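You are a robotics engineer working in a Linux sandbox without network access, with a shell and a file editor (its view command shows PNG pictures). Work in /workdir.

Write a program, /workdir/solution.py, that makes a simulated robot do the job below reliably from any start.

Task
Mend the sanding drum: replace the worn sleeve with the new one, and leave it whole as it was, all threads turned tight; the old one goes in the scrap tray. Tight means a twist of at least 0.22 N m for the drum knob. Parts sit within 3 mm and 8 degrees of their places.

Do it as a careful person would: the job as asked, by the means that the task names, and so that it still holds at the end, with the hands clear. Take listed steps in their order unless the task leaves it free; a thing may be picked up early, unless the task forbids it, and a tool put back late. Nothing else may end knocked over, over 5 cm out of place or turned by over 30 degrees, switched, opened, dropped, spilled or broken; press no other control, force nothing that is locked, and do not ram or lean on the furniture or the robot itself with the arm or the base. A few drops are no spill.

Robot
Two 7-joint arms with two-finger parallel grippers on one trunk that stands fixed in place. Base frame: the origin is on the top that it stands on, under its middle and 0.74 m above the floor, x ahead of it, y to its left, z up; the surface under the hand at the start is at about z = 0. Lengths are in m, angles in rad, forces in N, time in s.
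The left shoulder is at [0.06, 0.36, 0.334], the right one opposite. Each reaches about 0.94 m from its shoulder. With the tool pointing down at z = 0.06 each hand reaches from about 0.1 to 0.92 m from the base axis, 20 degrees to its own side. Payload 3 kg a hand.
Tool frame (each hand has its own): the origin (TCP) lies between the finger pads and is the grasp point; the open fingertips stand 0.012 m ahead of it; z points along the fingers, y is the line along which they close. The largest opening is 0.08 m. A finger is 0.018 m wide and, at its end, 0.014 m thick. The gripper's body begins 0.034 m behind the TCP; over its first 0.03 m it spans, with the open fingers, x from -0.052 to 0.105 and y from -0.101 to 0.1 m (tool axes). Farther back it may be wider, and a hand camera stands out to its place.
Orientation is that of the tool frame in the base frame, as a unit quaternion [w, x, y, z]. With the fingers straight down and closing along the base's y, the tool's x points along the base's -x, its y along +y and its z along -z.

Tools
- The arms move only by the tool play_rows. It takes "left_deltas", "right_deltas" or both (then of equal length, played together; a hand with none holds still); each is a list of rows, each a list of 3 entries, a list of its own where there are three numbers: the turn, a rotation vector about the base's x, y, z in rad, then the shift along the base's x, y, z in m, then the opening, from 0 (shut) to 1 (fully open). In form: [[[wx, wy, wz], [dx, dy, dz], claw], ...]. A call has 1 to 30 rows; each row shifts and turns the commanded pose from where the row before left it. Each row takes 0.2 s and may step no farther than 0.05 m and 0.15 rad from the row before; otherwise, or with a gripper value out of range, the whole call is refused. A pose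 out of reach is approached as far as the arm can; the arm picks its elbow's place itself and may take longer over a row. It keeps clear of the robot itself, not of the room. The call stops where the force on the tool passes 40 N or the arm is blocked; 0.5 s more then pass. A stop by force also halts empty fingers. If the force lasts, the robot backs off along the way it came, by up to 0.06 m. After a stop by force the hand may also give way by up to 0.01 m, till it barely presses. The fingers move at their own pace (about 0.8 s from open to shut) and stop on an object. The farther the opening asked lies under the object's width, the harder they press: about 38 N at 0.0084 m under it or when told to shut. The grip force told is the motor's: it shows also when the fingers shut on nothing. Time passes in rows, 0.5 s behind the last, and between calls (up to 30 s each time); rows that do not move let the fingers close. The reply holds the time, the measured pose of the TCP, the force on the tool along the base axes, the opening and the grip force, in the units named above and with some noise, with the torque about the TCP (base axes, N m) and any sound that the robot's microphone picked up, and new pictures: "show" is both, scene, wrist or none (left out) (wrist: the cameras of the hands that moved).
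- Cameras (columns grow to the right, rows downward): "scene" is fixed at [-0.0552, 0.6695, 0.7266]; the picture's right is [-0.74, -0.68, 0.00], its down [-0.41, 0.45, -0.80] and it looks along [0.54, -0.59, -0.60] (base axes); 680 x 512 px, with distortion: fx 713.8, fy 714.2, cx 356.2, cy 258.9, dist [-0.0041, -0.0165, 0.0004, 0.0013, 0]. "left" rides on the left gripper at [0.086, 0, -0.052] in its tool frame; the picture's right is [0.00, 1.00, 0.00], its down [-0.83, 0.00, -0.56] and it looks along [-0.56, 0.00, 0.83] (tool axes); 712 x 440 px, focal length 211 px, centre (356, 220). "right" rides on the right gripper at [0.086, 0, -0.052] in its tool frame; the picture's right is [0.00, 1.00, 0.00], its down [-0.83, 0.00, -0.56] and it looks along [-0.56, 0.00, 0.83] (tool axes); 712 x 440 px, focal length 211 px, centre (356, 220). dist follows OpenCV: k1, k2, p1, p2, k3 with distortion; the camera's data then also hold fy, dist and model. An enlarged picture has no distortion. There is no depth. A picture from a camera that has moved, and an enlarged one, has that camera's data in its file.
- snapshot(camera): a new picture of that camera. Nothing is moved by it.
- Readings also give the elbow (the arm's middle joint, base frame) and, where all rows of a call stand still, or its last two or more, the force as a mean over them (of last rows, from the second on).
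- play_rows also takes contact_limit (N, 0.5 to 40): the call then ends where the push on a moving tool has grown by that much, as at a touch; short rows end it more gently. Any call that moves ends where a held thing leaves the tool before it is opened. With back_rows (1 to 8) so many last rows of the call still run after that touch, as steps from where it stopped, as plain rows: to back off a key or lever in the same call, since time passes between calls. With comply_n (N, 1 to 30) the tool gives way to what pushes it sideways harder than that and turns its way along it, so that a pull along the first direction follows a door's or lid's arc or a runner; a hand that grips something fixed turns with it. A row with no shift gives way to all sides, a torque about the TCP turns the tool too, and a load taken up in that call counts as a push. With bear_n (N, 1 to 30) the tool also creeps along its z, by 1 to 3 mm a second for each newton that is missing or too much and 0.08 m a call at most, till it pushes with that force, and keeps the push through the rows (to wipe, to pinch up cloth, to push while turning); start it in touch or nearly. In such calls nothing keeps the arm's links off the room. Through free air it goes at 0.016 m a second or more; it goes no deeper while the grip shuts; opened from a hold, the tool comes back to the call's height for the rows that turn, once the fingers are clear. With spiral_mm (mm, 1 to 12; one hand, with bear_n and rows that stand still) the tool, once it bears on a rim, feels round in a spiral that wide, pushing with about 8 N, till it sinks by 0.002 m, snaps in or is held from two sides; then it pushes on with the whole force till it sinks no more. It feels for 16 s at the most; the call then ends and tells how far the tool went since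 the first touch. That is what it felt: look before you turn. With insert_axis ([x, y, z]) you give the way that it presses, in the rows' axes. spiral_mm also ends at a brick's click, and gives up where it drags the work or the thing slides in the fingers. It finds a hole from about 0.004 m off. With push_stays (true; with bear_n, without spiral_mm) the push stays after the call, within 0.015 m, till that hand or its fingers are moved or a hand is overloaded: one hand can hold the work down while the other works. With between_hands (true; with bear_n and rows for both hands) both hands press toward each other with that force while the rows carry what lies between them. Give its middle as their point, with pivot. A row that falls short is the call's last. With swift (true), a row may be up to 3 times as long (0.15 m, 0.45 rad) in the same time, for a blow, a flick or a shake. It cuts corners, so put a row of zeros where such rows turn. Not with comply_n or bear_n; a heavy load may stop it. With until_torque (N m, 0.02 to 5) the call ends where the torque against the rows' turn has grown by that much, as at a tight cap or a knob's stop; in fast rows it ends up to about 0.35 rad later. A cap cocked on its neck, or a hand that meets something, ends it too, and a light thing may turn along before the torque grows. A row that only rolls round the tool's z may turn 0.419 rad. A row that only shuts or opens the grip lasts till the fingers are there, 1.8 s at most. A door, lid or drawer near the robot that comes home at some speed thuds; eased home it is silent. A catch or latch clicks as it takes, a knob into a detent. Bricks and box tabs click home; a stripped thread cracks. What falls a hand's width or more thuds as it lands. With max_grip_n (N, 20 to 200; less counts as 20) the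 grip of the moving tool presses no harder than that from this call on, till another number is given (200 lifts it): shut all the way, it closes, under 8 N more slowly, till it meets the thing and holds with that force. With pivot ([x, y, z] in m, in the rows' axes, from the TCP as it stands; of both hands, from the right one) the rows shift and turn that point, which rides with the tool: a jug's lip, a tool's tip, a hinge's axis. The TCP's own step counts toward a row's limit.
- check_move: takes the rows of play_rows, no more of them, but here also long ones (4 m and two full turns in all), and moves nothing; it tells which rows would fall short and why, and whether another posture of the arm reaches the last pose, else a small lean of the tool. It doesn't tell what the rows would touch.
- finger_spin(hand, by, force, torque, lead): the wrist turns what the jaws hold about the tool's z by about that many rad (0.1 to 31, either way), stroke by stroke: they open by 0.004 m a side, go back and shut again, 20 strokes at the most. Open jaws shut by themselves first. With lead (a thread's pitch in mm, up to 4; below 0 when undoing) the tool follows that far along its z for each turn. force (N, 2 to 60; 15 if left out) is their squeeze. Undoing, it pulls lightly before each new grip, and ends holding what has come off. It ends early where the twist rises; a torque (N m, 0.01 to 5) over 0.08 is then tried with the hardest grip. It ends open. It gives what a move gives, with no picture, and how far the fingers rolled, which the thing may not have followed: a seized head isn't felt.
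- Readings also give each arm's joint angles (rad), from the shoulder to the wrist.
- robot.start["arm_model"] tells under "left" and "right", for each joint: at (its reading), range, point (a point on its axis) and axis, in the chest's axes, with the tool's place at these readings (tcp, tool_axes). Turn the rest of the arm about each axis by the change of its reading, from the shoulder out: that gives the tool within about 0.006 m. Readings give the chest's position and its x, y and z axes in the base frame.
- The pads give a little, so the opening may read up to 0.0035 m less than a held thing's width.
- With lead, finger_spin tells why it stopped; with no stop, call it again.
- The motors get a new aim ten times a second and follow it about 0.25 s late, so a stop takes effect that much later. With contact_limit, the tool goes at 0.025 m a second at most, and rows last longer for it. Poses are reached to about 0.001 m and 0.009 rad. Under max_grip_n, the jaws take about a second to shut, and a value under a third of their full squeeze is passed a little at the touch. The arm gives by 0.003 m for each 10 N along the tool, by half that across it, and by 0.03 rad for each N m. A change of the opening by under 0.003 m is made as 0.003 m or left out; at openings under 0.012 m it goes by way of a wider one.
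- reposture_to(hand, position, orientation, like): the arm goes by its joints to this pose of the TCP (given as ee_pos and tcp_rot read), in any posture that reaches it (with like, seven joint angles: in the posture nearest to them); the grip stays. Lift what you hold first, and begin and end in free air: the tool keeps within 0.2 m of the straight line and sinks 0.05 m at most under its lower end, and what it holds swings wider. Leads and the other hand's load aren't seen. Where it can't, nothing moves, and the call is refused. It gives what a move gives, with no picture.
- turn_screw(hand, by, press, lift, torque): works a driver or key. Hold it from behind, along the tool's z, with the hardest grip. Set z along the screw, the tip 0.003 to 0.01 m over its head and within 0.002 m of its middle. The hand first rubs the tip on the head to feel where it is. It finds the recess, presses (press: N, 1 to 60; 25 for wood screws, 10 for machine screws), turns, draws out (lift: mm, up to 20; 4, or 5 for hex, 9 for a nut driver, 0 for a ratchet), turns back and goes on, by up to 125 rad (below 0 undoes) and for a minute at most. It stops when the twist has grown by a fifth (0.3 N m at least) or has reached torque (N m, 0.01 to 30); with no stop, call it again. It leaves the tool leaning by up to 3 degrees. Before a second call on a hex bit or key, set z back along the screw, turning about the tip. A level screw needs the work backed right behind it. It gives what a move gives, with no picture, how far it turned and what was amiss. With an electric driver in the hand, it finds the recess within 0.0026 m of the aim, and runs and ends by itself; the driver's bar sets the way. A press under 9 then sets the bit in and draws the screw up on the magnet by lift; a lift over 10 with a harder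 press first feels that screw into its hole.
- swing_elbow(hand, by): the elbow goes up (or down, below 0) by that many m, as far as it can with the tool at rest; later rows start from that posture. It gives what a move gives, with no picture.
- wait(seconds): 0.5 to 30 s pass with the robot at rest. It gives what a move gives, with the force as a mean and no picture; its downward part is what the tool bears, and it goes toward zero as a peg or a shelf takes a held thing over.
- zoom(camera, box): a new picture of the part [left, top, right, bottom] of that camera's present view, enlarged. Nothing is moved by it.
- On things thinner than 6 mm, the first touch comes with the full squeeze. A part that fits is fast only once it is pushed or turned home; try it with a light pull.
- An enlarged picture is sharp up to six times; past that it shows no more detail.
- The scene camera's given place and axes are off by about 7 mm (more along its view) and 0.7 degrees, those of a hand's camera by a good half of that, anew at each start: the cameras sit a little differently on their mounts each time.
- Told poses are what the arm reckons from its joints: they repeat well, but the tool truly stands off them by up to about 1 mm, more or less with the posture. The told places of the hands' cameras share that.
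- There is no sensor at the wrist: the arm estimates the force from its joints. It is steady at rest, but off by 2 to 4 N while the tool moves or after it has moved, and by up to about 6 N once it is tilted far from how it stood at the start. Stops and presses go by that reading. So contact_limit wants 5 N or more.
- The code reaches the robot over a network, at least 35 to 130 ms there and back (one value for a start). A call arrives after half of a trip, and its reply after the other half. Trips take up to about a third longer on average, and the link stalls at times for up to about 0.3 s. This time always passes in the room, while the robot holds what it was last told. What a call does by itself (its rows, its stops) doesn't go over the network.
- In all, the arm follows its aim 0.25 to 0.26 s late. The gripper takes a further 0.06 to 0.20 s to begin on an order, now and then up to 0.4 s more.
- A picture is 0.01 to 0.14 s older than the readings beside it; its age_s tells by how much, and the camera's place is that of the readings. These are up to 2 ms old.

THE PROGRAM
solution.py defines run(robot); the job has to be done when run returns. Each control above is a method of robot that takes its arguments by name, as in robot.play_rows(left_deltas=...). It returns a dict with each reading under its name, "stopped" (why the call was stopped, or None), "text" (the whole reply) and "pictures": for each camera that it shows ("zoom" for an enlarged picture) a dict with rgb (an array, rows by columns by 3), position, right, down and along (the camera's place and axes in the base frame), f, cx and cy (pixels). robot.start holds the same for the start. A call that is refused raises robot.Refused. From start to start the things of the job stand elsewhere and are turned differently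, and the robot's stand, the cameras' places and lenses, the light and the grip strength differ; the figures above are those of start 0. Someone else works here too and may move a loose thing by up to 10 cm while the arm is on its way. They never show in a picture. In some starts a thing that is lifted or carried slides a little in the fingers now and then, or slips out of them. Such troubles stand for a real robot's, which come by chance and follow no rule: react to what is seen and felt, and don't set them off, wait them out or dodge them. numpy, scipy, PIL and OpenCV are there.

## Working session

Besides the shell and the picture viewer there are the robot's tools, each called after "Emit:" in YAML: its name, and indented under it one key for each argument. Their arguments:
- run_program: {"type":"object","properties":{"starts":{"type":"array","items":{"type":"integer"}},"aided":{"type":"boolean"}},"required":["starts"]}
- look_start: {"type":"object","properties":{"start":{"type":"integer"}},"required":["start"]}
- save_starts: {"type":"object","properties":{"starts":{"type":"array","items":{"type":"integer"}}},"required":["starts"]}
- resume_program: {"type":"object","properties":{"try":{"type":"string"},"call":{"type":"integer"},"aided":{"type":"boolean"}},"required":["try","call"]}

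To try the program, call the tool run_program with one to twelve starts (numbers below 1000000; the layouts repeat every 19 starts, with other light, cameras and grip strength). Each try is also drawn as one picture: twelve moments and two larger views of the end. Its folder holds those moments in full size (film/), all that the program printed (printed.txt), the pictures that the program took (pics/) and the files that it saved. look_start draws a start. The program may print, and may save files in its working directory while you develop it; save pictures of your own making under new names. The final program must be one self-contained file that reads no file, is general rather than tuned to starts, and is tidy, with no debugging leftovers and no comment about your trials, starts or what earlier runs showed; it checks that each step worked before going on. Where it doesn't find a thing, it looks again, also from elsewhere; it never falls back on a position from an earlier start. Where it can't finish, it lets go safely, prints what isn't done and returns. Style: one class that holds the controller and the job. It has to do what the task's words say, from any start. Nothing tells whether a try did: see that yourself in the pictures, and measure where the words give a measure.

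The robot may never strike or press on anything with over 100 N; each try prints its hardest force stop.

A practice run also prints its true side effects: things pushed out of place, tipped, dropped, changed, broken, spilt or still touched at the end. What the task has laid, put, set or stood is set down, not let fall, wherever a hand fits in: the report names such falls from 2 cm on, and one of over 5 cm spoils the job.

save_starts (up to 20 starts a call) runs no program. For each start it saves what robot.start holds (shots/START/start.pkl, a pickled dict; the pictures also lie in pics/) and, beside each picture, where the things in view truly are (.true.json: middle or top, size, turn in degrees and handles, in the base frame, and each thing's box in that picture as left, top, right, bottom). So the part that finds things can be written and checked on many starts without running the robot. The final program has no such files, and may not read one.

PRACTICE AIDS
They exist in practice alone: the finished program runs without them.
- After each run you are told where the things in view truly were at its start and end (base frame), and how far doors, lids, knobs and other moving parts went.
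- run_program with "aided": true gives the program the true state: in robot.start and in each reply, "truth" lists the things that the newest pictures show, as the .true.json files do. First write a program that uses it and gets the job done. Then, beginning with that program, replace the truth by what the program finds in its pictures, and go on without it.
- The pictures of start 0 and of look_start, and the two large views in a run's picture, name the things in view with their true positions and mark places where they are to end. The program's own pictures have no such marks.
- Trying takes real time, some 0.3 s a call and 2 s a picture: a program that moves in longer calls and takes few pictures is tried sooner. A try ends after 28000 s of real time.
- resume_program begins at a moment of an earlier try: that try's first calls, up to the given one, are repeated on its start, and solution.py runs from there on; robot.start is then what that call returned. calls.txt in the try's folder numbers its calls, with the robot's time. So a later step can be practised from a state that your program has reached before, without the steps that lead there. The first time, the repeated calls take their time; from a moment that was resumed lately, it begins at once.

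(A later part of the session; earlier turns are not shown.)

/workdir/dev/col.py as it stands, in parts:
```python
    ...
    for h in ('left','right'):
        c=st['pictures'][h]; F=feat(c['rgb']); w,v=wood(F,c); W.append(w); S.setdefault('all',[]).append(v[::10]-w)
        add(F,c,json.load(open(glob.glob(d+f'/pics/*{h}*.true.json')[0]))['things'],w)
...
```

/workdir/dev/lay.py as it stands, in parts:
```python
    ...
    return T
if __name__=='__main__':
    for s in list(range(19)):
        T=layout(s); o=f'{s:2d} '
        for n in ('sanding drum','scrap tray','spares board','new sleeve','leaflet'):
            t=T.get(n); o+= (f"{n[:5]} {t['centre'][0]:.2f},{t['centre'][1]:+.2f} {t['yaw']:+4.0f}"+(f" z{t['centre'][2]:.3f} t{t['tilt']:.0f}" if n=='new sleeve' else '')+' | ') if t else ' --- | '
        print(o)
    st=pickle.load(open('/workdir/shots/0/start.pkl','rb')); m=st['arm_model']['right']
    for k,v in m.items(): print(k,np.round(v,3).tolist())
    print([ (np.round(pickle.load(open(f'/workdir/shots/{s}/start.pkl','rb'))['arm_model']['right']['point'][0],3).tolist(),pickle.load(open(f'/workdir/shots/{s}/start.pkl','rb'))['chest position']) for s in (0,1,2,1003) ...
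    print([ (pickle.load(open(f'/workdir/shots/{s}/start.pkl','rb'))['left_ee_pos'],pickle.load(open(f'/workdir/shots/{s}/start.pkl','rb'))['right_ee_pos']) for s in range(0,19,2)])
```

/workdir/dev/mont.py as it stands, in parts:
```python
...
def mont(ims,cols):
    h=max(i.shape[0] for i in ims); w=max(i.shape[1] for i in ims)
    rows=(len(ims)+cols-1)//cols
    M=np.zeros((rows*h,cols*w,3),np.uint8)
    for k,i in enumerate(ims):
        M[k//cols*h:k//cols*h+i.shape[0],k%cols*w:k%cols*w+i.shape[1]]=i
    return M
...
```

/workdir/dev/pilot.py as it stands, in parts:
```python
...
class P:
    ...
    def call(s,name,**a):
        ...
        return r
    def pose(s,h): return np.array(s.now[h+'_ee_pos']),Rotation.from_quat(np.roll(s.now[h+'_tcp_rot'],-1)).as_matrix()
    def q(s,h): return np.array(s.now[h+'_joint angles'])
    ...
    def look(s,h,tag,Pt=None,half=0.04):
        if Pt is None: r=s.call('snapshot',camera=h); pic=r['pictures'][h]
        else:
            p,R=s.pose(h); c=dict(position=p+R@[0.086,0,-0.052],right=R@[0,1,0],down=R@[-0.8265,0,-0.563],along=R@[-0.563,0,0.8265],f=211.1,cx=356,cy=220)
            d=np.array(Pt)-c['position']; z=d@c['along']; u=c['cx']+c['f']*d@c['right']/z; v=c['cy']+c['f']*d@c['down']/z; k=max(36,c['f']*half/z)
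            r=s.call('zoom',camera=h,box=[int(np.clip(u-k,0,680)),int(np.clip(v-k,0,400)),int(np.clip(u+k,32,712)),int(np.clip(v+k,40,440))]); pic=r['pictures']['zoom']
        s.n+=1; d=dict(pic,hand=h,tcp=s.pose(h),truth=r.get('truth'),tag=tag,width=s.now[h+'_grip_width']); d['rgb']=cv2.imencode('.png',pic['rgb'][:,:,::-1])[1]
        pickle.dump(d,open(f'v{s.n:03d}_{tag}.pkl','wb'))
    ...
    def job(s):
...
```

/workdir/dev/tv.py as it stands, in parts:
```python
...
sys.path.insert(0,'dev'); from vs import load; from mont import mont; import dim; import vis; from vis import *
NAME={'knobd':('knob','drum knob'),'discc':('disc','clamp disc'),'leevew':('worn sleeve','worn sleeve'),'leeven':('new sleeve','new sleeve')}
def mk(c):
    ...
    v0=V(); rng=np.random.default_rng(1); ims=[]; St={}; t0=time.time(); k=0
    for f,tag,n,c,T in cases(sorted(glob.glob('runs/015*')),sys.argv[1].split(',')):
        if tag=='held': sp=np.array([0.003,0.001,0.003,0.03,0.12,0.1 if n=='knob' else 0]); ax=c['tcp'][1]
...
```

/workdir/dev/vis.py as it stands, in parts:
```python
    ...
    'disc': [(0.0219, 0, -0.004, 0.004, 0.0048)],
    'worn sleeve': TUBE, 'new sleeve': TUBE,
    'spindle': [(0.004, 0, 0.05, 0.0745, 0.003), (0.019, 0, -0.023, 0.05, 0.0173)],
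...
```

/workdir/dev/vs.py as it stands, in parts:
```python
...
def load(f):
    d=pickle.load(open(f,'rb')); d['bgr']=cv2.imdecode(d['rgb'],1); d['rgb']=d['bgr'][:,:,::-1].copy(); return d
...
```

View /workdir/dev/t.png

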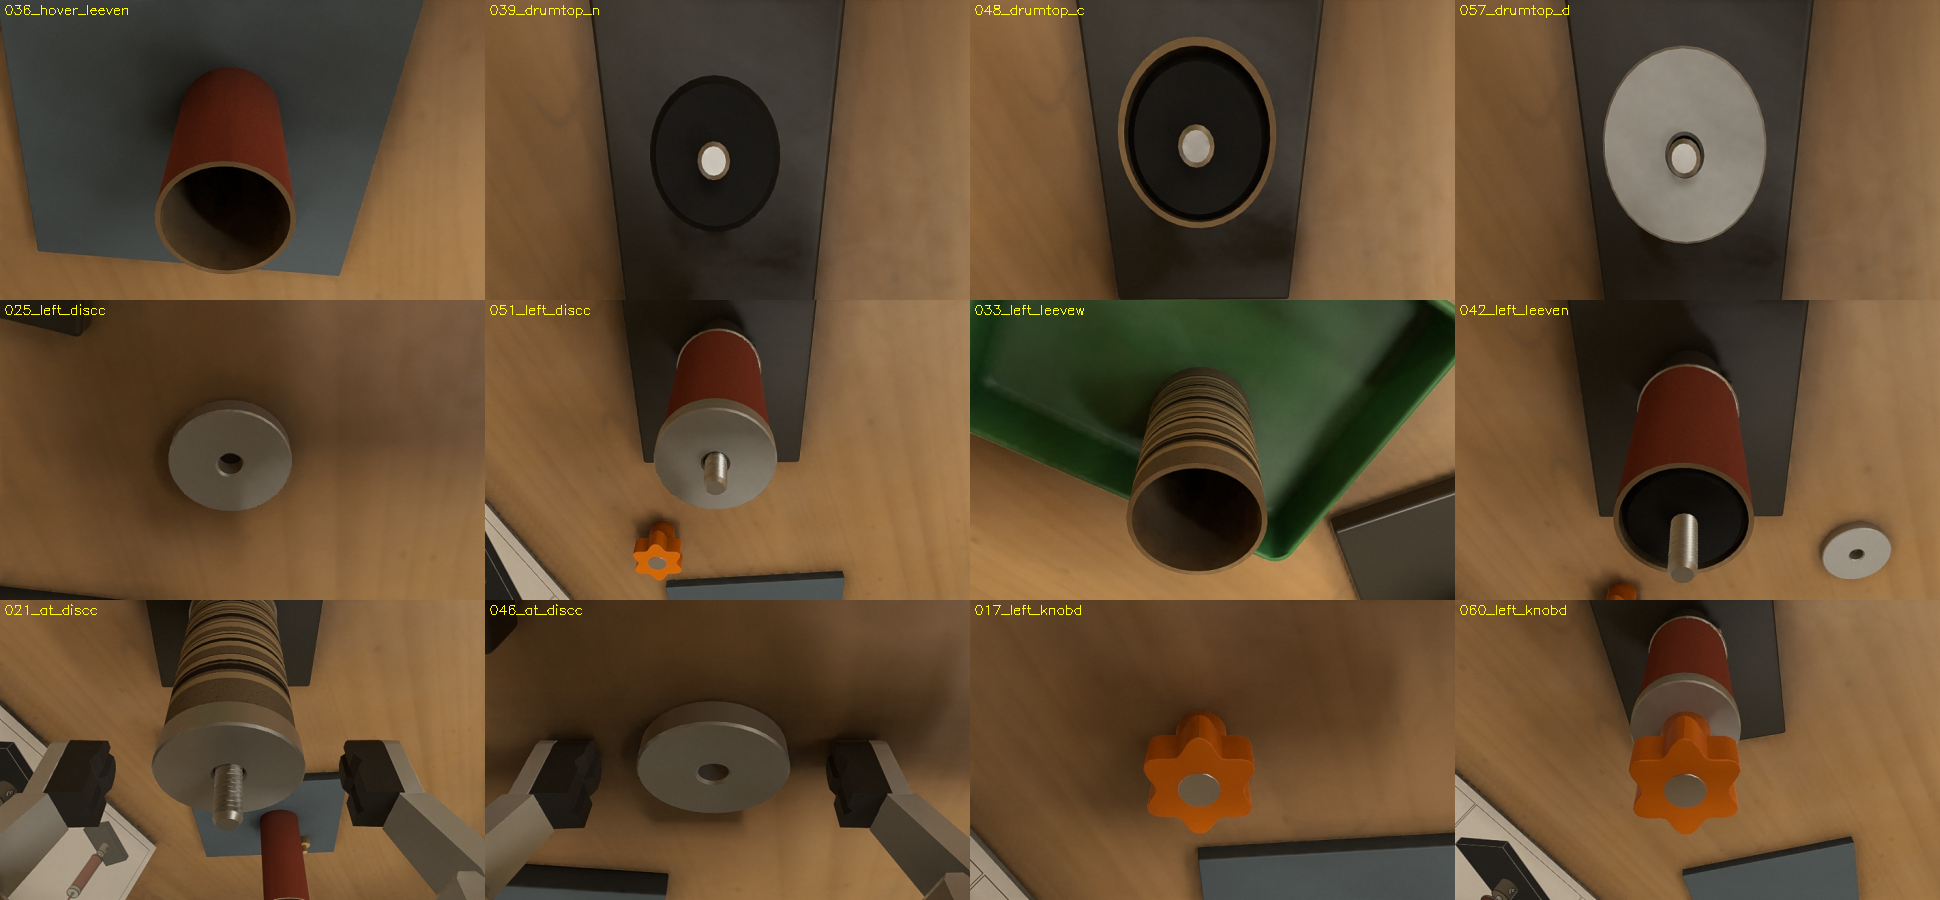

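```bash
cd /workdir && cat > dev/main.py <<'EOF'
"""Mend a sanding drum: swap its worn sleeve for the new one and screw it together again.

Poses are 4x4 matrices in the base frame. A part's pose lies at its middle, with z along its axis.
"""
from itertools import product
from types import SimpleNamespace

import cv2
import numpy as np
from scipy.optimize import least_squares
from scipy.spatial import cKDTree
from scipy.spatial.transform import Rotation

X, Y, Z = np.eye(3)
DOWN = np.diag([-1.0, 1.0, -1.0])
SIDE = {'right': -1, 'left': 1}
KNOB, DISC, WORN, NEW, SPINDLE = 'knob', 'clamp disc', 'worn sleeve', 'new sleeve', 'spindle'
BASE, TRAY, BOARD, LEAFLET = 'drum base', 'scrap tray', 'spares board', 'leaflet'
DRUM, TABLE = 'drum', 'table'

# prisms: (radius, depth of six lobes, low z, high z, radius of a ring on the end faces)
# seat: height of the middle on the drum; grasp: z of the grasp point; tilts: ways to lie at rest
SLEEVE = SimpleNamespace(prisms=[(0.0210, 0, -0.038, 0.038, 0.0193)],
                         seat=0.090, grasp=0.031, squeeze=20, tilts=(0, 1.57))
PARTS = {
    KNOB: SimpleNamespace(prisms=[(0.0171, 0.0028, 0.0045, 0.0185, 0.007), (0.009, 0, -0.0185, 0.0045, 0.004)],
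                          seat=0.1545, grasp=0.0115, squeeze=200, tilts=(0, 1.25, np.pi)),
    DISC: SimpleNamespace(prisms=[(0.0216, 0, -0.004, 0.004, 0.0048)],
                          seat=0.132, grasp=0.0092, squeeze=200, tilts=(0, 0.4, 1.3)),
    WORN: SLEEVE,
    NEW: SLEEVE,
    SPINDLE: SimpleNamespace(prisms=[(0.004, 0, 0.025, 0.0495, 0.003), (0.019, 0, -0.048, 0.025, 0.0173)],
                             seat=0.100, tilts=()),
}
# Footprints (length, width) and heights; for the leaflet, the strip along its foot.
FIXTURES = {BASE: (0.17, 0.11, 0.012), TRAY: (0.15, 0.12, 0.035), BOARD: (0.16, 0.16, 0.009), LEAFLET: (0.43, 0.04, 0)}
TRAY_FLOOR = 0.004
STUD_TOP = 0.150
PITCH_MM = 1.25
TIGHT = 0.35          # twist given to the knob, N m
OPENING = 0.066       # between the fingers round a part
HOVER = 0.06          # height over a grasp from which the part is looked at
HEADROOM = 0.28       # greatest height of the TCP
ATTEMPTS = 10
SCALE = 4000          # pixels per metre in a close-up
CELL = 0.004          # cell size of the table map
MAP = np.stack(np.meshgrid(np.arange(-0.1, 0.76, CELL), np.arange(-0.7, 0.7, CELL), [0], indexing='ij'), -1)[:, :, 0]


def unit(vector):
    return vector / np.maximum(np.linalg.norm(vector, axis=-1, keepdims=True), 1e-12)


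def turn(vector):
    return Rotation.from_rotvec(vector).as_matrix()


def angles(rotation):
    return Rotation.from_matrix(rotation).as_rotvec()


def frame(position, rotation=np.eye(3)):
    pose = np.zeros(np.broadcast_shapes(np.shape(position)[:-1], rotation.shape[:-2]) + (4, 4))
    pose[..., :3, :3], pose[..., :3, 3], pose[..., 3, 3] = rotation, position, 1
    return pose


def apply(pose, points):
    return points @ np.swapaxes(pose[..., :3, :3], -1, -2) + pose[..., None, :3, 3]


def raised(pose, height):
    return frame(Z * height) @ pose


def tilt(pose):
    return np.arccos(np.clip(pose[..., 2, 2], -1, 1))


def righting(axis):
    """The shortest turn that takes the axis to the vertical."""
    return turn(unit(np.cross(axis, Z) + 1e-9 * X) * np.arccos(np.clip(axis[2], -1, 1)))


def headings(count):
    return turn(np.outer(np.arange(count) * 2 * np.pi / count, Z))


def grid(xs, ys, zs):
    return np.array(list(product(xs, ys, zs)), float)


class DrumMender:
    """Controller and job. A step that goes wrong raises RuntimeError and is tried again."""

    def __init__(self, robot):
        self.robot = robot
        self.now = dict(robot.start)
        self.random = np.random.default_rng(0)
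        self.hand = 'right'
        self.claw = {hand: 1.0 for hand in SIDE}
        self.mount = {hand: np.eye(4) for hand in SIDE}
        self.camera = {hand: self.camera_in_tool(hand) for hand in SIDE}
        self.wood = {}
        self.fixtures = {}
        self.parts = {}
        self.held = None
        self.hold = None

    # ---------------------------------------------------------------- pictures

    def camera_in_tool(self, hand):
        view = self.as_view(self.robot.start['pictures'][hand], np.linalg.inv(self.tool(hand)))
        view.size = view.rgb.shape[1::-1]
        return view

    @staticmethod
    def as_view(picture, shift):
        """A picture with the place and projection matrix of its camera, moved by shift."""
        f = picture['f']
        lens = np.array([[f, 0, picture['cx'] - 0.5], [0, f, picture['cy'] - 0.5], [0, 0, 1]])
        axes = np.array([picture['right'], picture['down'], picture['along']])
        return SimpleNamespace(rgb=np.asarray(picture['rgb'], np.float32), lens=lens @ axes @ shift[:3, :3].T,
                               eye=apply(shift, np.array([picture['position']]))[0])

    def picture(self, box=None):
        """A new view from the working hand's camera: the whole, or the box enlarged."""
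        if box is None:
            picture = self.call('snapshot', camera=self.hand)['pictures'][self.hand]
        else:
            picture = self.call('zoom', camera=self.hand, box=box)['pictures']['zoom']
        return self.as_view(picture, self.tool() @ self.mount[self.hand] @ np.linalg.inv(self.tool()))

    @staticmethod
    def project(view, points):
        rays = (points - view.eye) @ view.lens.T
        return rays[..., :2] / np.maximum(rays[..., 2:], 1e-3)

    @staticmethod
    def tint(rgb, floor=8):
        """Log ratios of red and of blue to green, and log brightness."""
        red, green, blue = np.moveaxis(np.log(rgb + floor), -1, 0)
        return np.stack([red - green, blue - green, green], -1)

    def coloured(self, name, rgb):
        """Which pixels have the thing's colour, judged against the wood of the table."""
        tint = self.tint(cv2.GaussianBlur(rgb, (0, 0), 0.7)) - self.wood[self.hand]
        red, blue, light = np.moveaxis(tint, -1, 0)
        green, slate = (red < -0.42) & (blue < 0.15), (red < -0.27) & (blue > 0.33)
        grey = (red < -0.06) & (blue > 0.12) & ~green & ~slate
        brown = (np.abs(red) < 0.14) & (np.abs(blue) < 0.25)
        return {KNOB: (red > 0.2) & (red + 0.6 * blue < 0.33), NEW: red + 0.6 * blue > 0.33,
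                WORN: brown, DISC: grey & (light > -0.5), SPINDLE: light < -0.5,
                BASE: grey & (light < 0.1), TRAY: green, BOARD: slate, LEAFLET: grey & (light > 0)}[name]

    def close_up(self, target, radius):
        """Zoom in on a ball round the target; None if that is out of the picture."""
        camera, to_tool = self.camera[self.hand], np.linalg.inv(self.tool())
        middle = apply(to_tool, target[None])[0]
        rim = radius * headings(12)[:, 0] @ righting(unit(middle - camera.eye))
        spot, corners = self.project(camera, middle), self.project(camera, middle + rim)
        if np.any(spot < 15) or np.any(spot + 15 > camera.size):
            return None
        box = np.clip([corners.min(0) - 4, corners.max(0) + 4], 0, camera.size)
        return self.face(self.picture(box.astype(int).ravel().tolist()), target, radius)

    def face(self, view, target, radius):
        """Warp a view to look straight at the target, and index its edges by place and direction."""
        along = unit(target - view.eye)
        right = unit(np.cross(view.lens[1], along))
        f, half = SCALE * np.linalg.norm(target - view.eye), int(radius * SCALE)
        lens = np.array([[f, 0, half], [0, f, half], [0, 0, 1]]) @ [right, np.cross(along, right), along]
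        rgb = cv2.warpPerspective(view.rgb, lens @ np.linalg.inv(view.lens), (2 * half, 2 * half),
                                  borderMode=cv2.BORDER_REPLICATE)
        tint = self.tint(cv2.GaussianBlur(rgb, (0, 0), 1.2), FLOOR)
        du, dv = (cv2.Sobel(tint, cv2.CV_32F, i, 1 - i) * GAIN for i in (1, 0))
        v, u = np.nonzero(cv2.Canny(du.astype(np.int16), dv.astype(np.int16), LO, HI, L2gradient=True))
        course = 8 * np.exp(1j * np.angle(-np.sum((du[v, u] + 1j * dv[v, u]) ** 2, axis=1)))
        edges = np.vstack([np.c_[u, v, course.real, course.imag], [-99, -99, 0, 0]])
        return SimpleNamespace(rgb=rgb, lens=lens, eye=view.eye, edges=cKDTree(edges))

    @staticmethod
    def outline(name, eye):
        """Points and directions of the part's edges that show from the eye, all in the part's frame."""
        angle = np.linspace(0, 2 * np.pi, 120, endpoint=False)
        outward = np.c_[np.cos(angle), np.sin(angle), 0 * angle]
        pieces = []
        for radius, lobe, low, high, ring in PARTS[name].prisms:
            wall = outward * (radius + lobe * np.cos(6 * angle))[:, None]
            along = unit(np.roll(wall, -1, 0) - np.roll(wall, 1, 0))
            front = np.sum(np.cross(along, Z) * (eye - wall), axis=1) > 0
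            for z, shows in ((high, eye[2] > high), (low, eye[2] < low)):
                pieces.append(np.c_[wall + Z * z, along][front | shows][::1 + int(0.02 / radius)])
                if shows:
                    pieces.append(np.c_[outward * ring + Z * z, np.cross(Z, outward)][::1 + int(0.03 / ring)])
            for point in wall[front != np.roll(front, 1)]:
                pieces += [np.r_[point + Z * z, Z][None] for z in np.arange(low + 0.001, high, 0.002)]
        points, tangents = np.hsplit(np.vstack(pieces), 2)
        rays = points[:, None] + unit(eye - points)[:, None] * np.arange(0.001, 0.08, 0.002)[:, None]
        distance, bearing = np.hypot(rays[..., 0], rays[..., 1]), np.arctan2(rays[..., 1], rays[..., 0])
        hidden = np.zeros(len(points), bool)
        for radius, lobe, low, high, _ in PARTS[name].prisms:
            inside = distance < radius + lobe * np.cos(6 * bearing) - 0.0003
            hidden |= np.any(inside & (rays[..., 2] > low) & (rays[..., 2] < high), axis=1)
        return points[~hidden], tangents[~hidden]

    def fit(self, view, name, guess, shift, lean):
        """The pose near the guess whose outline lies best on the view's edges, and its score (0 to 1)."""
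        spread = np.r_[shift, shift, min(shift, 0.004), lean, lean, 0.3 * (name == KNOB)]

        def posed(steps):
            steps = steps * spread
            return frame(guess[:3, 3] + steps[:, :3], guess[:3, :3] @ turn(steps[:, 3:] * [1, 1, 0])
                         @ turn(steps[:, 3:] * Z))

        def pixels(steps, points):
            return self.project(view, apply(posed(steps), points))

        def visible(steps):
            return self.outline(name, apply(np.linalg.inv(posed(steps)[0]), view.eye[None])[0])

        def match(steps, points, tangents, reach):
            at = pixels(steps, points)
            along = unit(pixels(steps, points + 1e-4 * tangents) - at) @ [1, 1j]
            key = np.dstack([at, 8 * (along ** 2).real, 8 * (along ** 2).imag])
            gap, index = view.edges.query(key, distance_upper_bound=3 * reach)
            normal = np.dstack([-along.imag, along.real])
            miss = np.sum((view.edges.data[index % view.edges.n, :2] - at) * normal, axis=2)
            return np.exp(-0.5 * (gap / reach) ** 2), miss, normal

        def best(steps, weight, count):
            return steps[np.argsort(0.004 * np.sum(steps ** 2, axis=1) - weight.mean(axis=1))[:count]]

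        steps = self.random.normal(size=(1500, 6)) * np.linspace(0, 1.3, 1500)[:, None]
        points, tangents = visible(steps[:1])
        few = 1 + len(points) // 50
        steps = best(steps, match(steps, points[::few], tangents[::few], 7)[0], 30)
        for reach, count in zip((10, 7, 7, 5, 4, 3, 3, 2.5, 2.5, 2.5), (30, 30, 20, 12, 8, 4, 2, 1, 1, 1)):
            weight, miss, normal = match(steps, points, tangents, reach)
            at = pixels(steps, points)
            slope = np.dstack([np.sum((pixels(steps + 0.01 * e, points) - at) * normal, axis=2) * 100
                               for e in np.eye(6)])
            weighted = np.swapaxes(slope * weight[..., None], 1, 2)
            pull = weighted @ miss[..., None] - 10 * steps[..., None]
            steps = steps + np.linalg.solve(weighted @ slope + 10 * np.eye(6), pull)[..., 0]
            steps = best(steps, match(steps, points, tangents, reach)[0], count)
            if count <= 4:
                points, tangents = visible(steps[:1])
        area = np.zeros(view.rgb.shape[:2], np.uint8)
        cv2.fillConvexPoly(area, cv2.convexHull(pixels(steps, points)[0].astype(np.int32)), 1)
        share = np.sum(self.coloured(name, view.rgb) & (area > 0)) / max(area.sum(), 1)
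        self.share = share
        return posed(steps)[0], match(steps, points, tangents, 2.5)[0].mean() * min(1, share / 0.001)

    def on_map(self, view, image, height):
        """The image as it falls on a level plane; NaN where the view doesn't reach."""
        u, v = np.moveaxis(self.project(view, MAP + Z * height).astype(np.float32), -1, 0)
        return cv2.remap(image.astype(np.float32), u, v, cv2.INTER_NEAREST, borderValue=(np.nan,) * 3)

    @staticmethod
    def contrast(marks, length, width, yaw, band):
        """For each map cell: how much fuller of marks a rectangle there is than the band round it."""
        span = np.arange(-1, 1.001, CELL / 0.24) * 0.24
        along, across = np.moveaxis(np.abs(grid(span, span, [0]) @ turn(Z * yaw)).reshape(len(span), -1, 3), -1, 0)[:2]
        out = np.maximum(along - length / 2, across - width / 2)
        inside, ring = (out <= 0) & (out > -1.5 * band), (out > 0) & (out <= band)
        return cv2.filter2D(marks, -1, inside / inside.sum() - ring / ring.sum(), borderType=cv2.BORDER_CONSTANT)

    def match_fixture(self, view, name):
        length, width, height = FIXTURES[name]
        marks = np.nan_to_num(self.on_map(view, self.coloured(name, view.rgb), 0.75 * height), nan=0.5)
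        found = []
        for yaw in np.radians(np.arange(60, 121, 3) if name == LEAFLET else np.arange(0, 180, 5)):
            score = self.contrast(marks, length, width, yaw, 0.016)
            cell = np.unravel_index(score.argmax(), score.shape)
            found.append((score[cell], frame(MAP[cell], turn(Z * yaw))))
        return max(found, key=lambda entry: entry[0])

    def tool(self, hand=None):
        hand = hand or self.hand
        return frame(self.now[hand + '_ee_pos'], Rotation.from_quat(np.roll(self.now[hand + '_tcp_rot'], -1)).as_matrix())
FLOOR,GAIN,LO,HI=20,[150,150,200],10,20
EOF
cat > dev/tf.py <<'EOF'
import sys,glob,time,pickle,os,numpy as np,cv2
sys.path.insert(0,'dev'); from vs import load; from mont import mont; import dim; import main; from main import *
NAME={'knobd':(KNOB,'drum knob'),'discc':(DISC,'clamp disc'),'leevew':(WORN,'worn sleeve'),'leeven':(NEW,'new sleeve'),'n':(SPINDLE,'sanding drum'),'c':(NEW,'new sleeve'),'d':(DISC,'clamp disc')}
def mender():
    st=pickle.load(open('shots/0/start.pkl','rb')); return DrumMender(SimpleNamespace(start=st))
def wood(m,v):
    t=m.on_map(v,m.tint(v.rgb),0)[(MAP[...,0]>0.1)&(MAP[...,0]<0.5)&(np.abs(MAP[...,1])<0.5)]; return np.nanmedian(t,0)
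def draw(m,v,name,T,txt=''):
    im=np.clip(v.rgb[...,::-1],0,255).astype(np.uint8).copy()
    e=v.edges.data[:-1,:2].astype(int); im[e[:,1],e[:,0]]=(255,200,100)
    if T is not None:
        P,_=m.outline(name,apply(np.linalg.inv(T),v.eye[None])[0])
        for u in m.project(v,apply(T,P)): cv2.circle(im,tuple(u.round().astype(int).tolist()),1,(0,255,0),-1)
    im=cv2.resize(im,(380,380),interpolation=cv2.INTER_AREA); cv2.putText(im,txt,(4,14),0,0.42,(0,255,255),1); return im
def cases(m,dirs,tags):
    for d in dirs:
        x,K=pickle.load(open(d+'/cal.pk','rb'))
        m.wood['right']=wood(m,m.as_view(load(sorted(glob.glob(d+'/v*survey.pkl'))[0]),np.eye(4)))
        for f in sorted(glob.glob(d+'/v*.pkl')):
            tag=os.path.basename(f)[5:-4].split('_')
            if tag[0] not in tags or tag[-1] not in NAME: continue
            c=load(f); n,tn=NAME[tag[1]]; t=[t for t in c['truth'] if t['name']==tn]
            if c['hand']!='right' or not t or t[0]['tilt']>5: continue
            T=frame(t[0]['centre'],turn(Z*np.radians(t[0]['yaw']))); c=dim.fix(c,x)
            if n==SPINDLE: T[2,3]=0.1
            if np.linalg.norm(T[:3,3]-c['tcp'][0])>0.2: continue
            yield f,tag[0],n,c,T
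if __name__=='__main__':
    exec(sys.argv[2] if len(sys.argv)>2 else '')
    m=mender(); rng=np.random.default_rng(1); ims=[]; St={}; t0=time.time(); k=0
    for f,tag,n,c,T in cases(m,sorted(glob.glob('runs/015*')),sys.argv[1].split(',')):
        e=rng.normal(size=6)*[0.003,0.003,0.001,0.02,0.02,0.3]; T0=frame(T[:3,3]+e[:3],turn(e[3:])@T[:3,:3])
        v=m.face(m.as_view(c,np.eye(4)),T0[:3,3],0.058 if 'sleeve' in n or n==SPINDLE else 0.04); T1,s=m.fit(v,n,T0,0.004,0.05); k+=1
        err=c['tcp'][1].T@(T1[:3,3]-T[:3,3])*1000; tl=np.degrees(tilt(T1)); ray=unit(T[:3,3]-v.eye)
        St.setdefault((tag,n),[]).append(np.r_[err,(T1[:3,3]-T[:3,3])@ray*1000,tl,s,m.share])
        if np.linalg.norm(err)>3 or tl>3 or s<0.5: ims.append(draw(m,v,n,T1,f'{f[9:26]} {s:.2f} {err.round(1)} {tl:.0f}'))
    print((time.time()-t0)/k)
    for key,a in sorted(St.items(),key=lambda e:e[0][::-1]): a=np.array(a); print(key,len(a),'med',np.median(a,0).round(2).tolist(),'sd',a.std(0)[:4].round(1).tolist(),'min',a[:,5:].min(0).round(2).tolist())
    if ims: cv2.imwrite('dev/t.png',mont(ims[:15],5))
EOF
python3 dev/tf.py hover,held,at,drumtop,left
```

```text
0.22486657977844618
('at', 'clamp disc') 10 med [0.55, -0.27, -0.12, -0.42, 1.06, 0.79, 0.82] sd [0.8, 0.5, 0.2, 0.7] min [0.3, 0.7]
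('drumtop', 'clamp disc') 3 med [0.41, -0.26, -1.6, -1.6, 1.67, 0.93, 0.99] sd [0.7, 0.5, 0.2, 0.2] min [0.92, 0.98]
('held', 'clamp disc') 27 med [-0.1, -0.44, 0.26, 0.28, 0.91, 0.79, 0.84] sd [0.8, 0.7, 0.3, 0.8] min [0.73, 0.73]
('hover', 'clamp disc') 10 med [0.77, -0.66, -0.86, -1.24, 0.94, 0.84, 0.93] sd [0.6, 0.5, 0.5, 0.5] min [0.82, 0.88]
('left', 'clamp disc') 9 med [1.01, -0.32, -0.62, -0.86, 1.27, 0.85, 0.92] sd [0.5, 0.6, 0.6, 0.7] min [0.83, 0.86]
('at', 'knob') 9 med [0.0, -0.34, -0.04, -0.13, 0.36, 0.77, 0.83] sd [0.7, 0.5, 0.4, 0.8] min [0.74, 0.83]
('held', 'knob') 25 med [0.44, -0.32, -0.0, -0.32, 0.75, 0.76, 0.83] sd [0.7, 0.7, 0.4, 0.7] min [0.73, 0.81]
('hover', 'knob') 9 med [-0.09, -0.47, 0.55, 0.54, 0.84, 0.8, 0.82] sd [0.6, 0.6, 0.5, 0.7] min [0.78, 0.8]
('left', 'knob') 6 med [-0.29, -0.66, 1.06, 1.15, 0.91, 0.8, 0.82] sd [0.5, 0.3, 0.3, 0.5] min [0.78, 0.79]
('at', 'new sleeve') 5 med [-0.53, -0.68, 0.39, 0.48, 0.24, 0.76, 0.65] sd [0.9, 0.6, 0.2, 0.8] min [0.65, 0.53]
('drumtop', 'new sleeve') 4 med [-0.56, -0.22, 0.04, 0.05, 1.28, 0.0, 0.0] sd [0.1, 0.3, 0.2, 0.2] min [0.0, 0.0]
('held', 'new sleeve') 13 med [-0.67, -0.33, 0.56, 1.08, 0.39, 0.86, 0.66] sd [0.9, 0.6, 0.4, 0.8] min [0.47, 0.04]
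('hover', 'new sleeve') 5 med [-0.16, -0.32, 0.27, 0.31, 0.12, 0.93, 0.42] sd [0.7, 0.7, 0.1, 0.5] min [0.91, 0.4]
('left', 'new sleeve') 4 med [0.1, -0.25, 0.33, 0.3, 0.34, 0.88, 0.43] sd [0.6, 0.4, 0.2, 0.4] min [0.85, 0.42]
('drumtop', 'spindle') 4 med [-0.37, -0.42, 0.45, 0.44, 0.33, 0.91, 0.94] sd [0.2, 0.7, 0.2, 0.2] min [0.88, 0.94]
('at', 'worn sleeve') 3 med [-0.03, -0.06, 0.19, 0.34, 2.32, 0.62, 0.77] sd [0.5, 0.6, 0.8, 0.2] min [0.58, 0.76]
('held', 'worn sleeve') 9 med [-0.11, -0.43, 0.0, 0.18, 0.28, 0.82, 0.91] sd [0.6, 0.5, 0.2, 0.6] min [0.79, 0.83]
('hover', 'worn sleeve') 3 med [0.46, -0.08, 0.05, -0.41, 1.29, 0.83, 0.64] sd [1.4, 0.5, 0.6, 1.2] min [0.74, 0.63]
('left', 'worn sleeve') 3 med [0.21, -0.52, 0.04, -0.05, 0.13, 0.9, 0.81] sd [0.5, 0.4, 0.1, 0.2] min [0.88, 0.8]
```

```bash
cd /workdir && cat > dev/tw.py <<'EOF'
import sys; sys.path.insert(0,'dev'); from tf import *
exec(sys.argv[1] if len(sys.argv)>1 else '')
m=mender(); S={}
for f,tag,n,c,T in cases(m,sorted(glob.glob('runs/015*')),['left','hover','drumtop']):
    if T[2,3]<0.08: 
        v=m.face(m.as_view(c,np.eye(4)),T[:3,3]+c['tcp'][1]@[0,0.05,0],0.04); T1,s=m.fit(v,n,frame(T[:3,3]+c['tcp'][1]@[0,0.05,0]),0.004,0.05); S.setdefault(('off',n),[]).append((s,m.share)); continue
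    for k in PARTS:
        T0=frame([*T[:2,3],PARTS[k].seat]); v=m.face(m.as_view(c,np.eye(4)),T0[:3,3],0.058 if 'sleeve' in k or k==SPINDLE else 0.04); T1,s=m.fit(v,k,T0,0.004,0.05)
        S.setdefault((tag[:4].replace('hove','left'),n,k),[]).append((s,m.share,abs(T1[2,3]-T0[2,3])*1000))
for k,a in sorted(S.items()): a=np.array(a); print(k,len(a),a.min(0).round(2).tolist(),a.max(0).round(2).tolist())
EOF
sed -i 's/ \* min(1, share \/ 0.001)//' dev/main.py; python3 dev/tw.py
```

```text
('drum', 'clamp disc', 'clamp disc') 3 [0.92, 0.98, 1.45] [0.93, 0.99, 2.01]
('drum', 'clamp disc', 'knob') 3 [0.14, 0.0, 0.65] [0.18, 0.0, 3.13]
('drum', 'clamp disc', 'new sleeve') 3 [0.62, 0.0, 13.13] [0.63, 0.0, 13.57]
('drum', 'clamp disc', 'spindle') 3 [0.49, 0.0, 27.78] [0.5, 0.01, 28.76]
('drum', 'clamp disc', 'worn sleeve') 3 [0.62, 0.01, 13.13] [0.63, 0.01, 13.57]
('drum', 'new sleeve', 'clamp disc') 4 [0.91, 0.05, 10.7] [0.94, 0.06, 11.36]
('drum', 'new sleeve', 'knob') 4 [0.19, 0.0, 0.54] [0.28, 0.0, 7.36]
('drum', 'new sleeve', 'new sleeve') 4 [0.93, 0.0, 0.07] [0.95, 0.0, 0.42]
('drum', 'new sleeve', 'spindle') 4 [0.86, 0.93, 0.44] [0.87, 0.94, 1.72]
('drum', 'new sleeve', 'worn sleeve') 4 [0.93, 0.25, 0.07] [0.95, 0.31, 0.42]
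('drum', 'spindle', 'clamp disc') 4 [0.33, 0.05, 11.63] [0.9, 0.06, 33.73]
('drum', 'spindle', 'knob') 4 [0.14, 0.0, 1.66] [0.23, 0.0, 4.73]
('drum', 'spindle', 'new sleeve') 4 [0.9, 0.0, 20.29] [0.92, 0.0, 21.85]
('drum', 'spindle', 'spindle') 4 [0.89, 0.94, 0.34] [0.92, 0.94, 1.0]
('drum', 'spindle', 'worn sleeve') 4 [0.9, 0.03, 20.29] [0.92, 0.07, 21.85]
('left', 'clamp disc', 'clamp disc') 9 [0.81, 0.91, 0.25] [0.86, 0.96, 1.63]
('left', 'clamp disc', 'knob') 9 [0.12, 0.0, 1.15] [0.18, 0.12, 9.28]
('left', 'clamp disc', 'new sleeve') 9 [0.61, 0.0, 10.68] [0.67, 0.33, 13.25]
('left', 'clamp disc', 'spindle') 9 [0.4, 0.09, 0.0] [0.48, 0.48, 11.41]
('left', 'clamp disc', 'worn sleeve') 9 [0.53, 0.11, 1.47] [0.69, 0.43, 13.28]
('left', 'knob', 'clamp disc') 9 [0.56, 0.24, 0.3] [0.66, 0.34, 2.81]
('left', 'knob', 'knob') 9 [0.78, 0.79, 0.78] [0.82, 0.82, 1.95]
('left', 'knob', 'new sleeve') 9 [0.52, 0.0, 0.09] [0.6, 0.32, 8.14]
('left', 'knob', 'spindle') 9 [0.38, 0.09, 0.57] [0.52, 0.61, 16.51]
('left', 'knob', 'worn sleeve') 9 [0.53, 0.2, 0.08] [0.59, 0.61, 9.06]
('left', 'new sleeve', 'clamp disc') 4 [0.6, 0.09, 10.75] [0.64, 0.09, 11.18]
('left', 'new sleeve', 'knob') 4 [0.14, 0.0, 0.18] [0.25, 0.15, 6.68]
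('left', 'new sleeve', 'new sleeve') 4 [0.85, 0.42, 0.17] [0.89, 0.43, 0.5]
('left', 'new sleeve', 'spindle') 4 [0.58, 0.83, 1.76] [0.68, 0.87, 10.09]
('left', 'new sleeve', 'worn sleeve') 4 [0.85, 0.17, 0.17] [0.89, 0.29, 0.5]
('left', 'worn sleeve', 'clamp disc') 3 [0.74, 0.09, 10.2] [0.76, 0.09, 10.43]
('left', 'worn sleeve', 'knob') 3 [0.13, 0.0, 1.95] [0.2, 0.11, 6.32]
('left', 'worn sleeve', 'new sleeve') 3 [0.83, 0.0, 0.04] [0.84, 0.0, 0.3]
('left', 'worn sleeve', 'spindle') 3 [0.52, 0.57, 1.34] [0.55, 0.69, 3.36]
('left', 'worn sleeve', 'worn sleeve') 3 [0.83, 0.63, 0.04] [0.84, 0.66, 0.3]
('off', 'clamp disc') 10 [0.04, 0.0] [0.11, 0.01]
('off', 'knob') 6 [0.03, 0.0] [0.07, 0.0]
('off', 'new sleeve') 5 [0.13, 0.0] [0.16, 0.0]
('off', 'worn sleeve') 3 [0.2, 0.21] [0.22, 0.28]
```

View /workdir/dev/t.png

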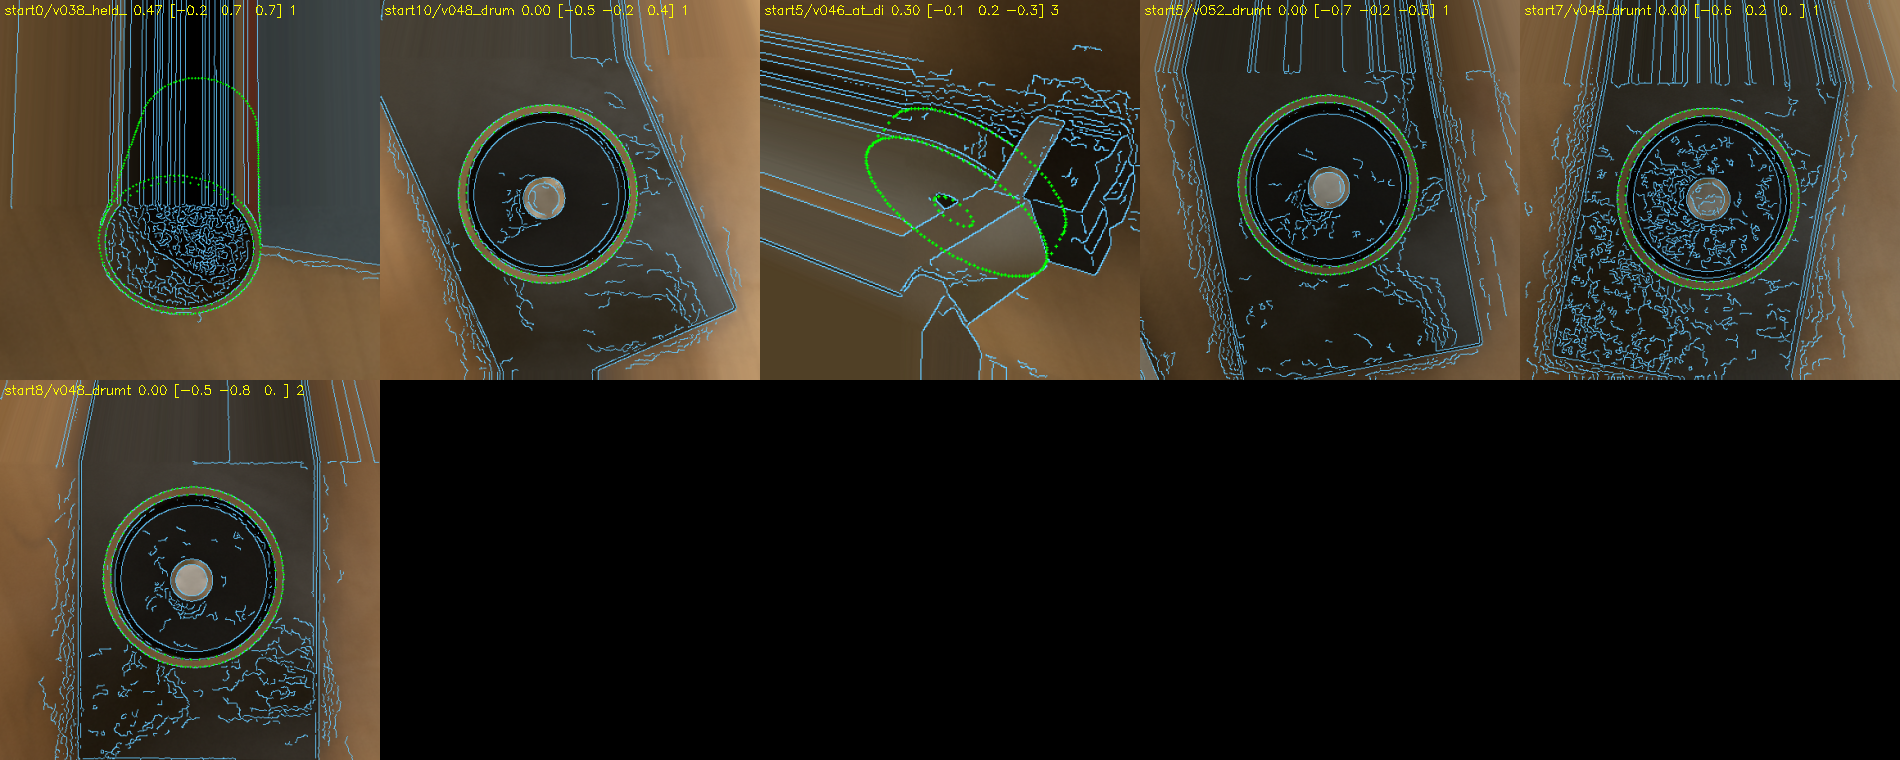

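```bash
cd /workdir && cat > dev/tx.py <<'EOF'
import sys; sys.path.insert(0,'dev'); from tf import *
m=mender(); TN={BASE:'sanding drum',TRAY:'scrap tray',BOARD:'spares board',LEAFLET:'leaflet'}; ims=[]; t0=time.time()
for f in sorted(glob.glob('runs/015*/v*survey.pkl')+glob.glob('runs/014*/v*survey.pkl')+glob.glob('runs/015_start[85]/v*left_leevew.pkl')[:0]):
    c=load(f); v=m.as_view(c,np.eye(4)); m.hand=c['hand']; m.wood[m.hand]=wood(m,v); o=f[9:21]; T={t['name']:t for t in c['truth'] if 'centre' in t}
    im=np.nan_to_num(m.on_map(v,v.rgb,0))[...,::-1].astype(np.uint8).copy()
    for n in FIXTURES:
        s,P=m.match_fixture(v,n); t=T.get(TN[n])
        L,W,_=FIXTURES[n]; q=apply(P,np.array([[L/2,W/2,0],[L/2,-W/2,0],[-L/2,-W/2,0],[-L/2,W/2,0]])); cv2.polylines(im,[((q[:,[1,0]]-MAP[0,0,[1,0]])/CELL).round().astype(np.int32)],True,(0,255,255),1)
        if not t: o+=f' | {s:.2f} -'; continue
        y=np.radians(t['yaw']); C=np.array(t['centre'])
        if n==LEAFLET: C=C+turn(Z*y)@[0,-0.077,0]
        per=90 if n==BOARD else 180
        o+=f" | {s:.2f} {((P[:2,3]-C[:2])*1000).round().astype(int)} {(np.degrees(np.arctan2(P[1,0],P[0,0]))-t['yaw']+per/2)%per-per/2:.0f}"
    print(o); ims.append(im)
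print((time.time()-t0)/len(ims)); cv2.imwrite('dev/t.png',mont(ims[:20],5))
EOF
python3 dev/tx.py
```

```text
start1/v001_ | 0.60 [1 7] 1 | 0.72 [1 7] -3 | 0.75 [7 6] 0 | 0.51 [15 95] 0
start1/v002_ | 0.74 [5 3] 1 | 0.89 [1 7] -3 | 0.57 - | 0.57 [275 395] 9
start1/v009_ | 0.71 [-7 -1] 1 | 0.73 [-7 -5] -3 | 0.77 [-1  2] 0 | 0.49 [-5 -1] 0
start1/v010_ | 0.70 [-7 -1] 1 | 0.50 - | 0.82 [-5 -2] 0 | 0.75 [ 275 -577] 9
start3/v001_ | 0.67 [2 2] 1 | 0.68 [ 1 -8] 2 | 0.79 [3 5] -3 | 0.52 [2 0] 0
start3/v002_ | 0.78 [6 6] 1 | 0.84 [5 0] -3 | 0.67 - | 0.63 [ 10 -28] 0
start3/v009_ | 0.58 [ 350 -302] -84 | 0.80 [1 4] -3 | 0.81 [-1  5] 2 | 0.55 [-2  8] 0
start3/v010_ | 0.75 [-2  6] 1 | 0.67 - | 0.88 [-1  5] 2 | 0.75 [ 254 -516] -6
start0/v001_ | 0.74 [-5  2] 0 | 0.83 [-1  0] 0 | 0.82 [-7  3] 1 | 0.65 [-3 -1] -1
start0/v002_ | 0.80 [-5 -2] 0 | 0.71 [  3 -12] 0 | 0.85 [-7  3] 1 | 0.52 [-7 -5] 2
start10/v001 | 0.61 [281 -40] -85 | 0.82 [3 2] -1 | 0.77 [ 4 -4] -2 | 0.59 [ 3 -1] 0
start10/v002 | 0.71 [5 0] 0 | 0.59 - | 0.74 [4 0] -2 | 0.72 [ 243 -593] -6
start5/v001_ | 0.69 [0 1] -3 | 0.87 [0 1] 1 | 0.83 [-2 -3] 1 | 0.62 [-3  0] 2
start5/v002_ | 0.76 [0 5] 2 | 0.59 - | 0.82 [-2  1] 1 | 0.65 [ 217 -380] -1
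start7/v001_ | 0.69 [430 610] 24 | 0.71 [ 2 -9] 0 | 0.75 [ 7 12] 2 | 0.69 [ 10 -17] 0
start7/v002_ | 0.74 [ 2 -2] -1 | 0.41 - | 0.82 [3 4] -3 | 0.68 [ 6 -5] 0
start8/v001_ | 0.63 [336 -39] -69 | 0.74 [  4 -14] -1 | 0.78 [ 3 -9] -3 | 0.63 [ 10 -10] -1
start8/v002_ | 0.80 [  0 -11] 1 | 0.71 - | 0.79 [ 3 -9] -3 | 0.66 -
start9/v001_ | 0.65 [-1 -5] -1 | 0.77 [ 6 -6] -2 | 0.78 [6 1] -2 | 0.67 [  9 -14] 1
start9/v002_ | 0.74 [ 3 -5] -1 | 0.40 - | 0.82 [ 6 -3] -2 | 0.66 [  5 -10] 1
1.602733314037323
```

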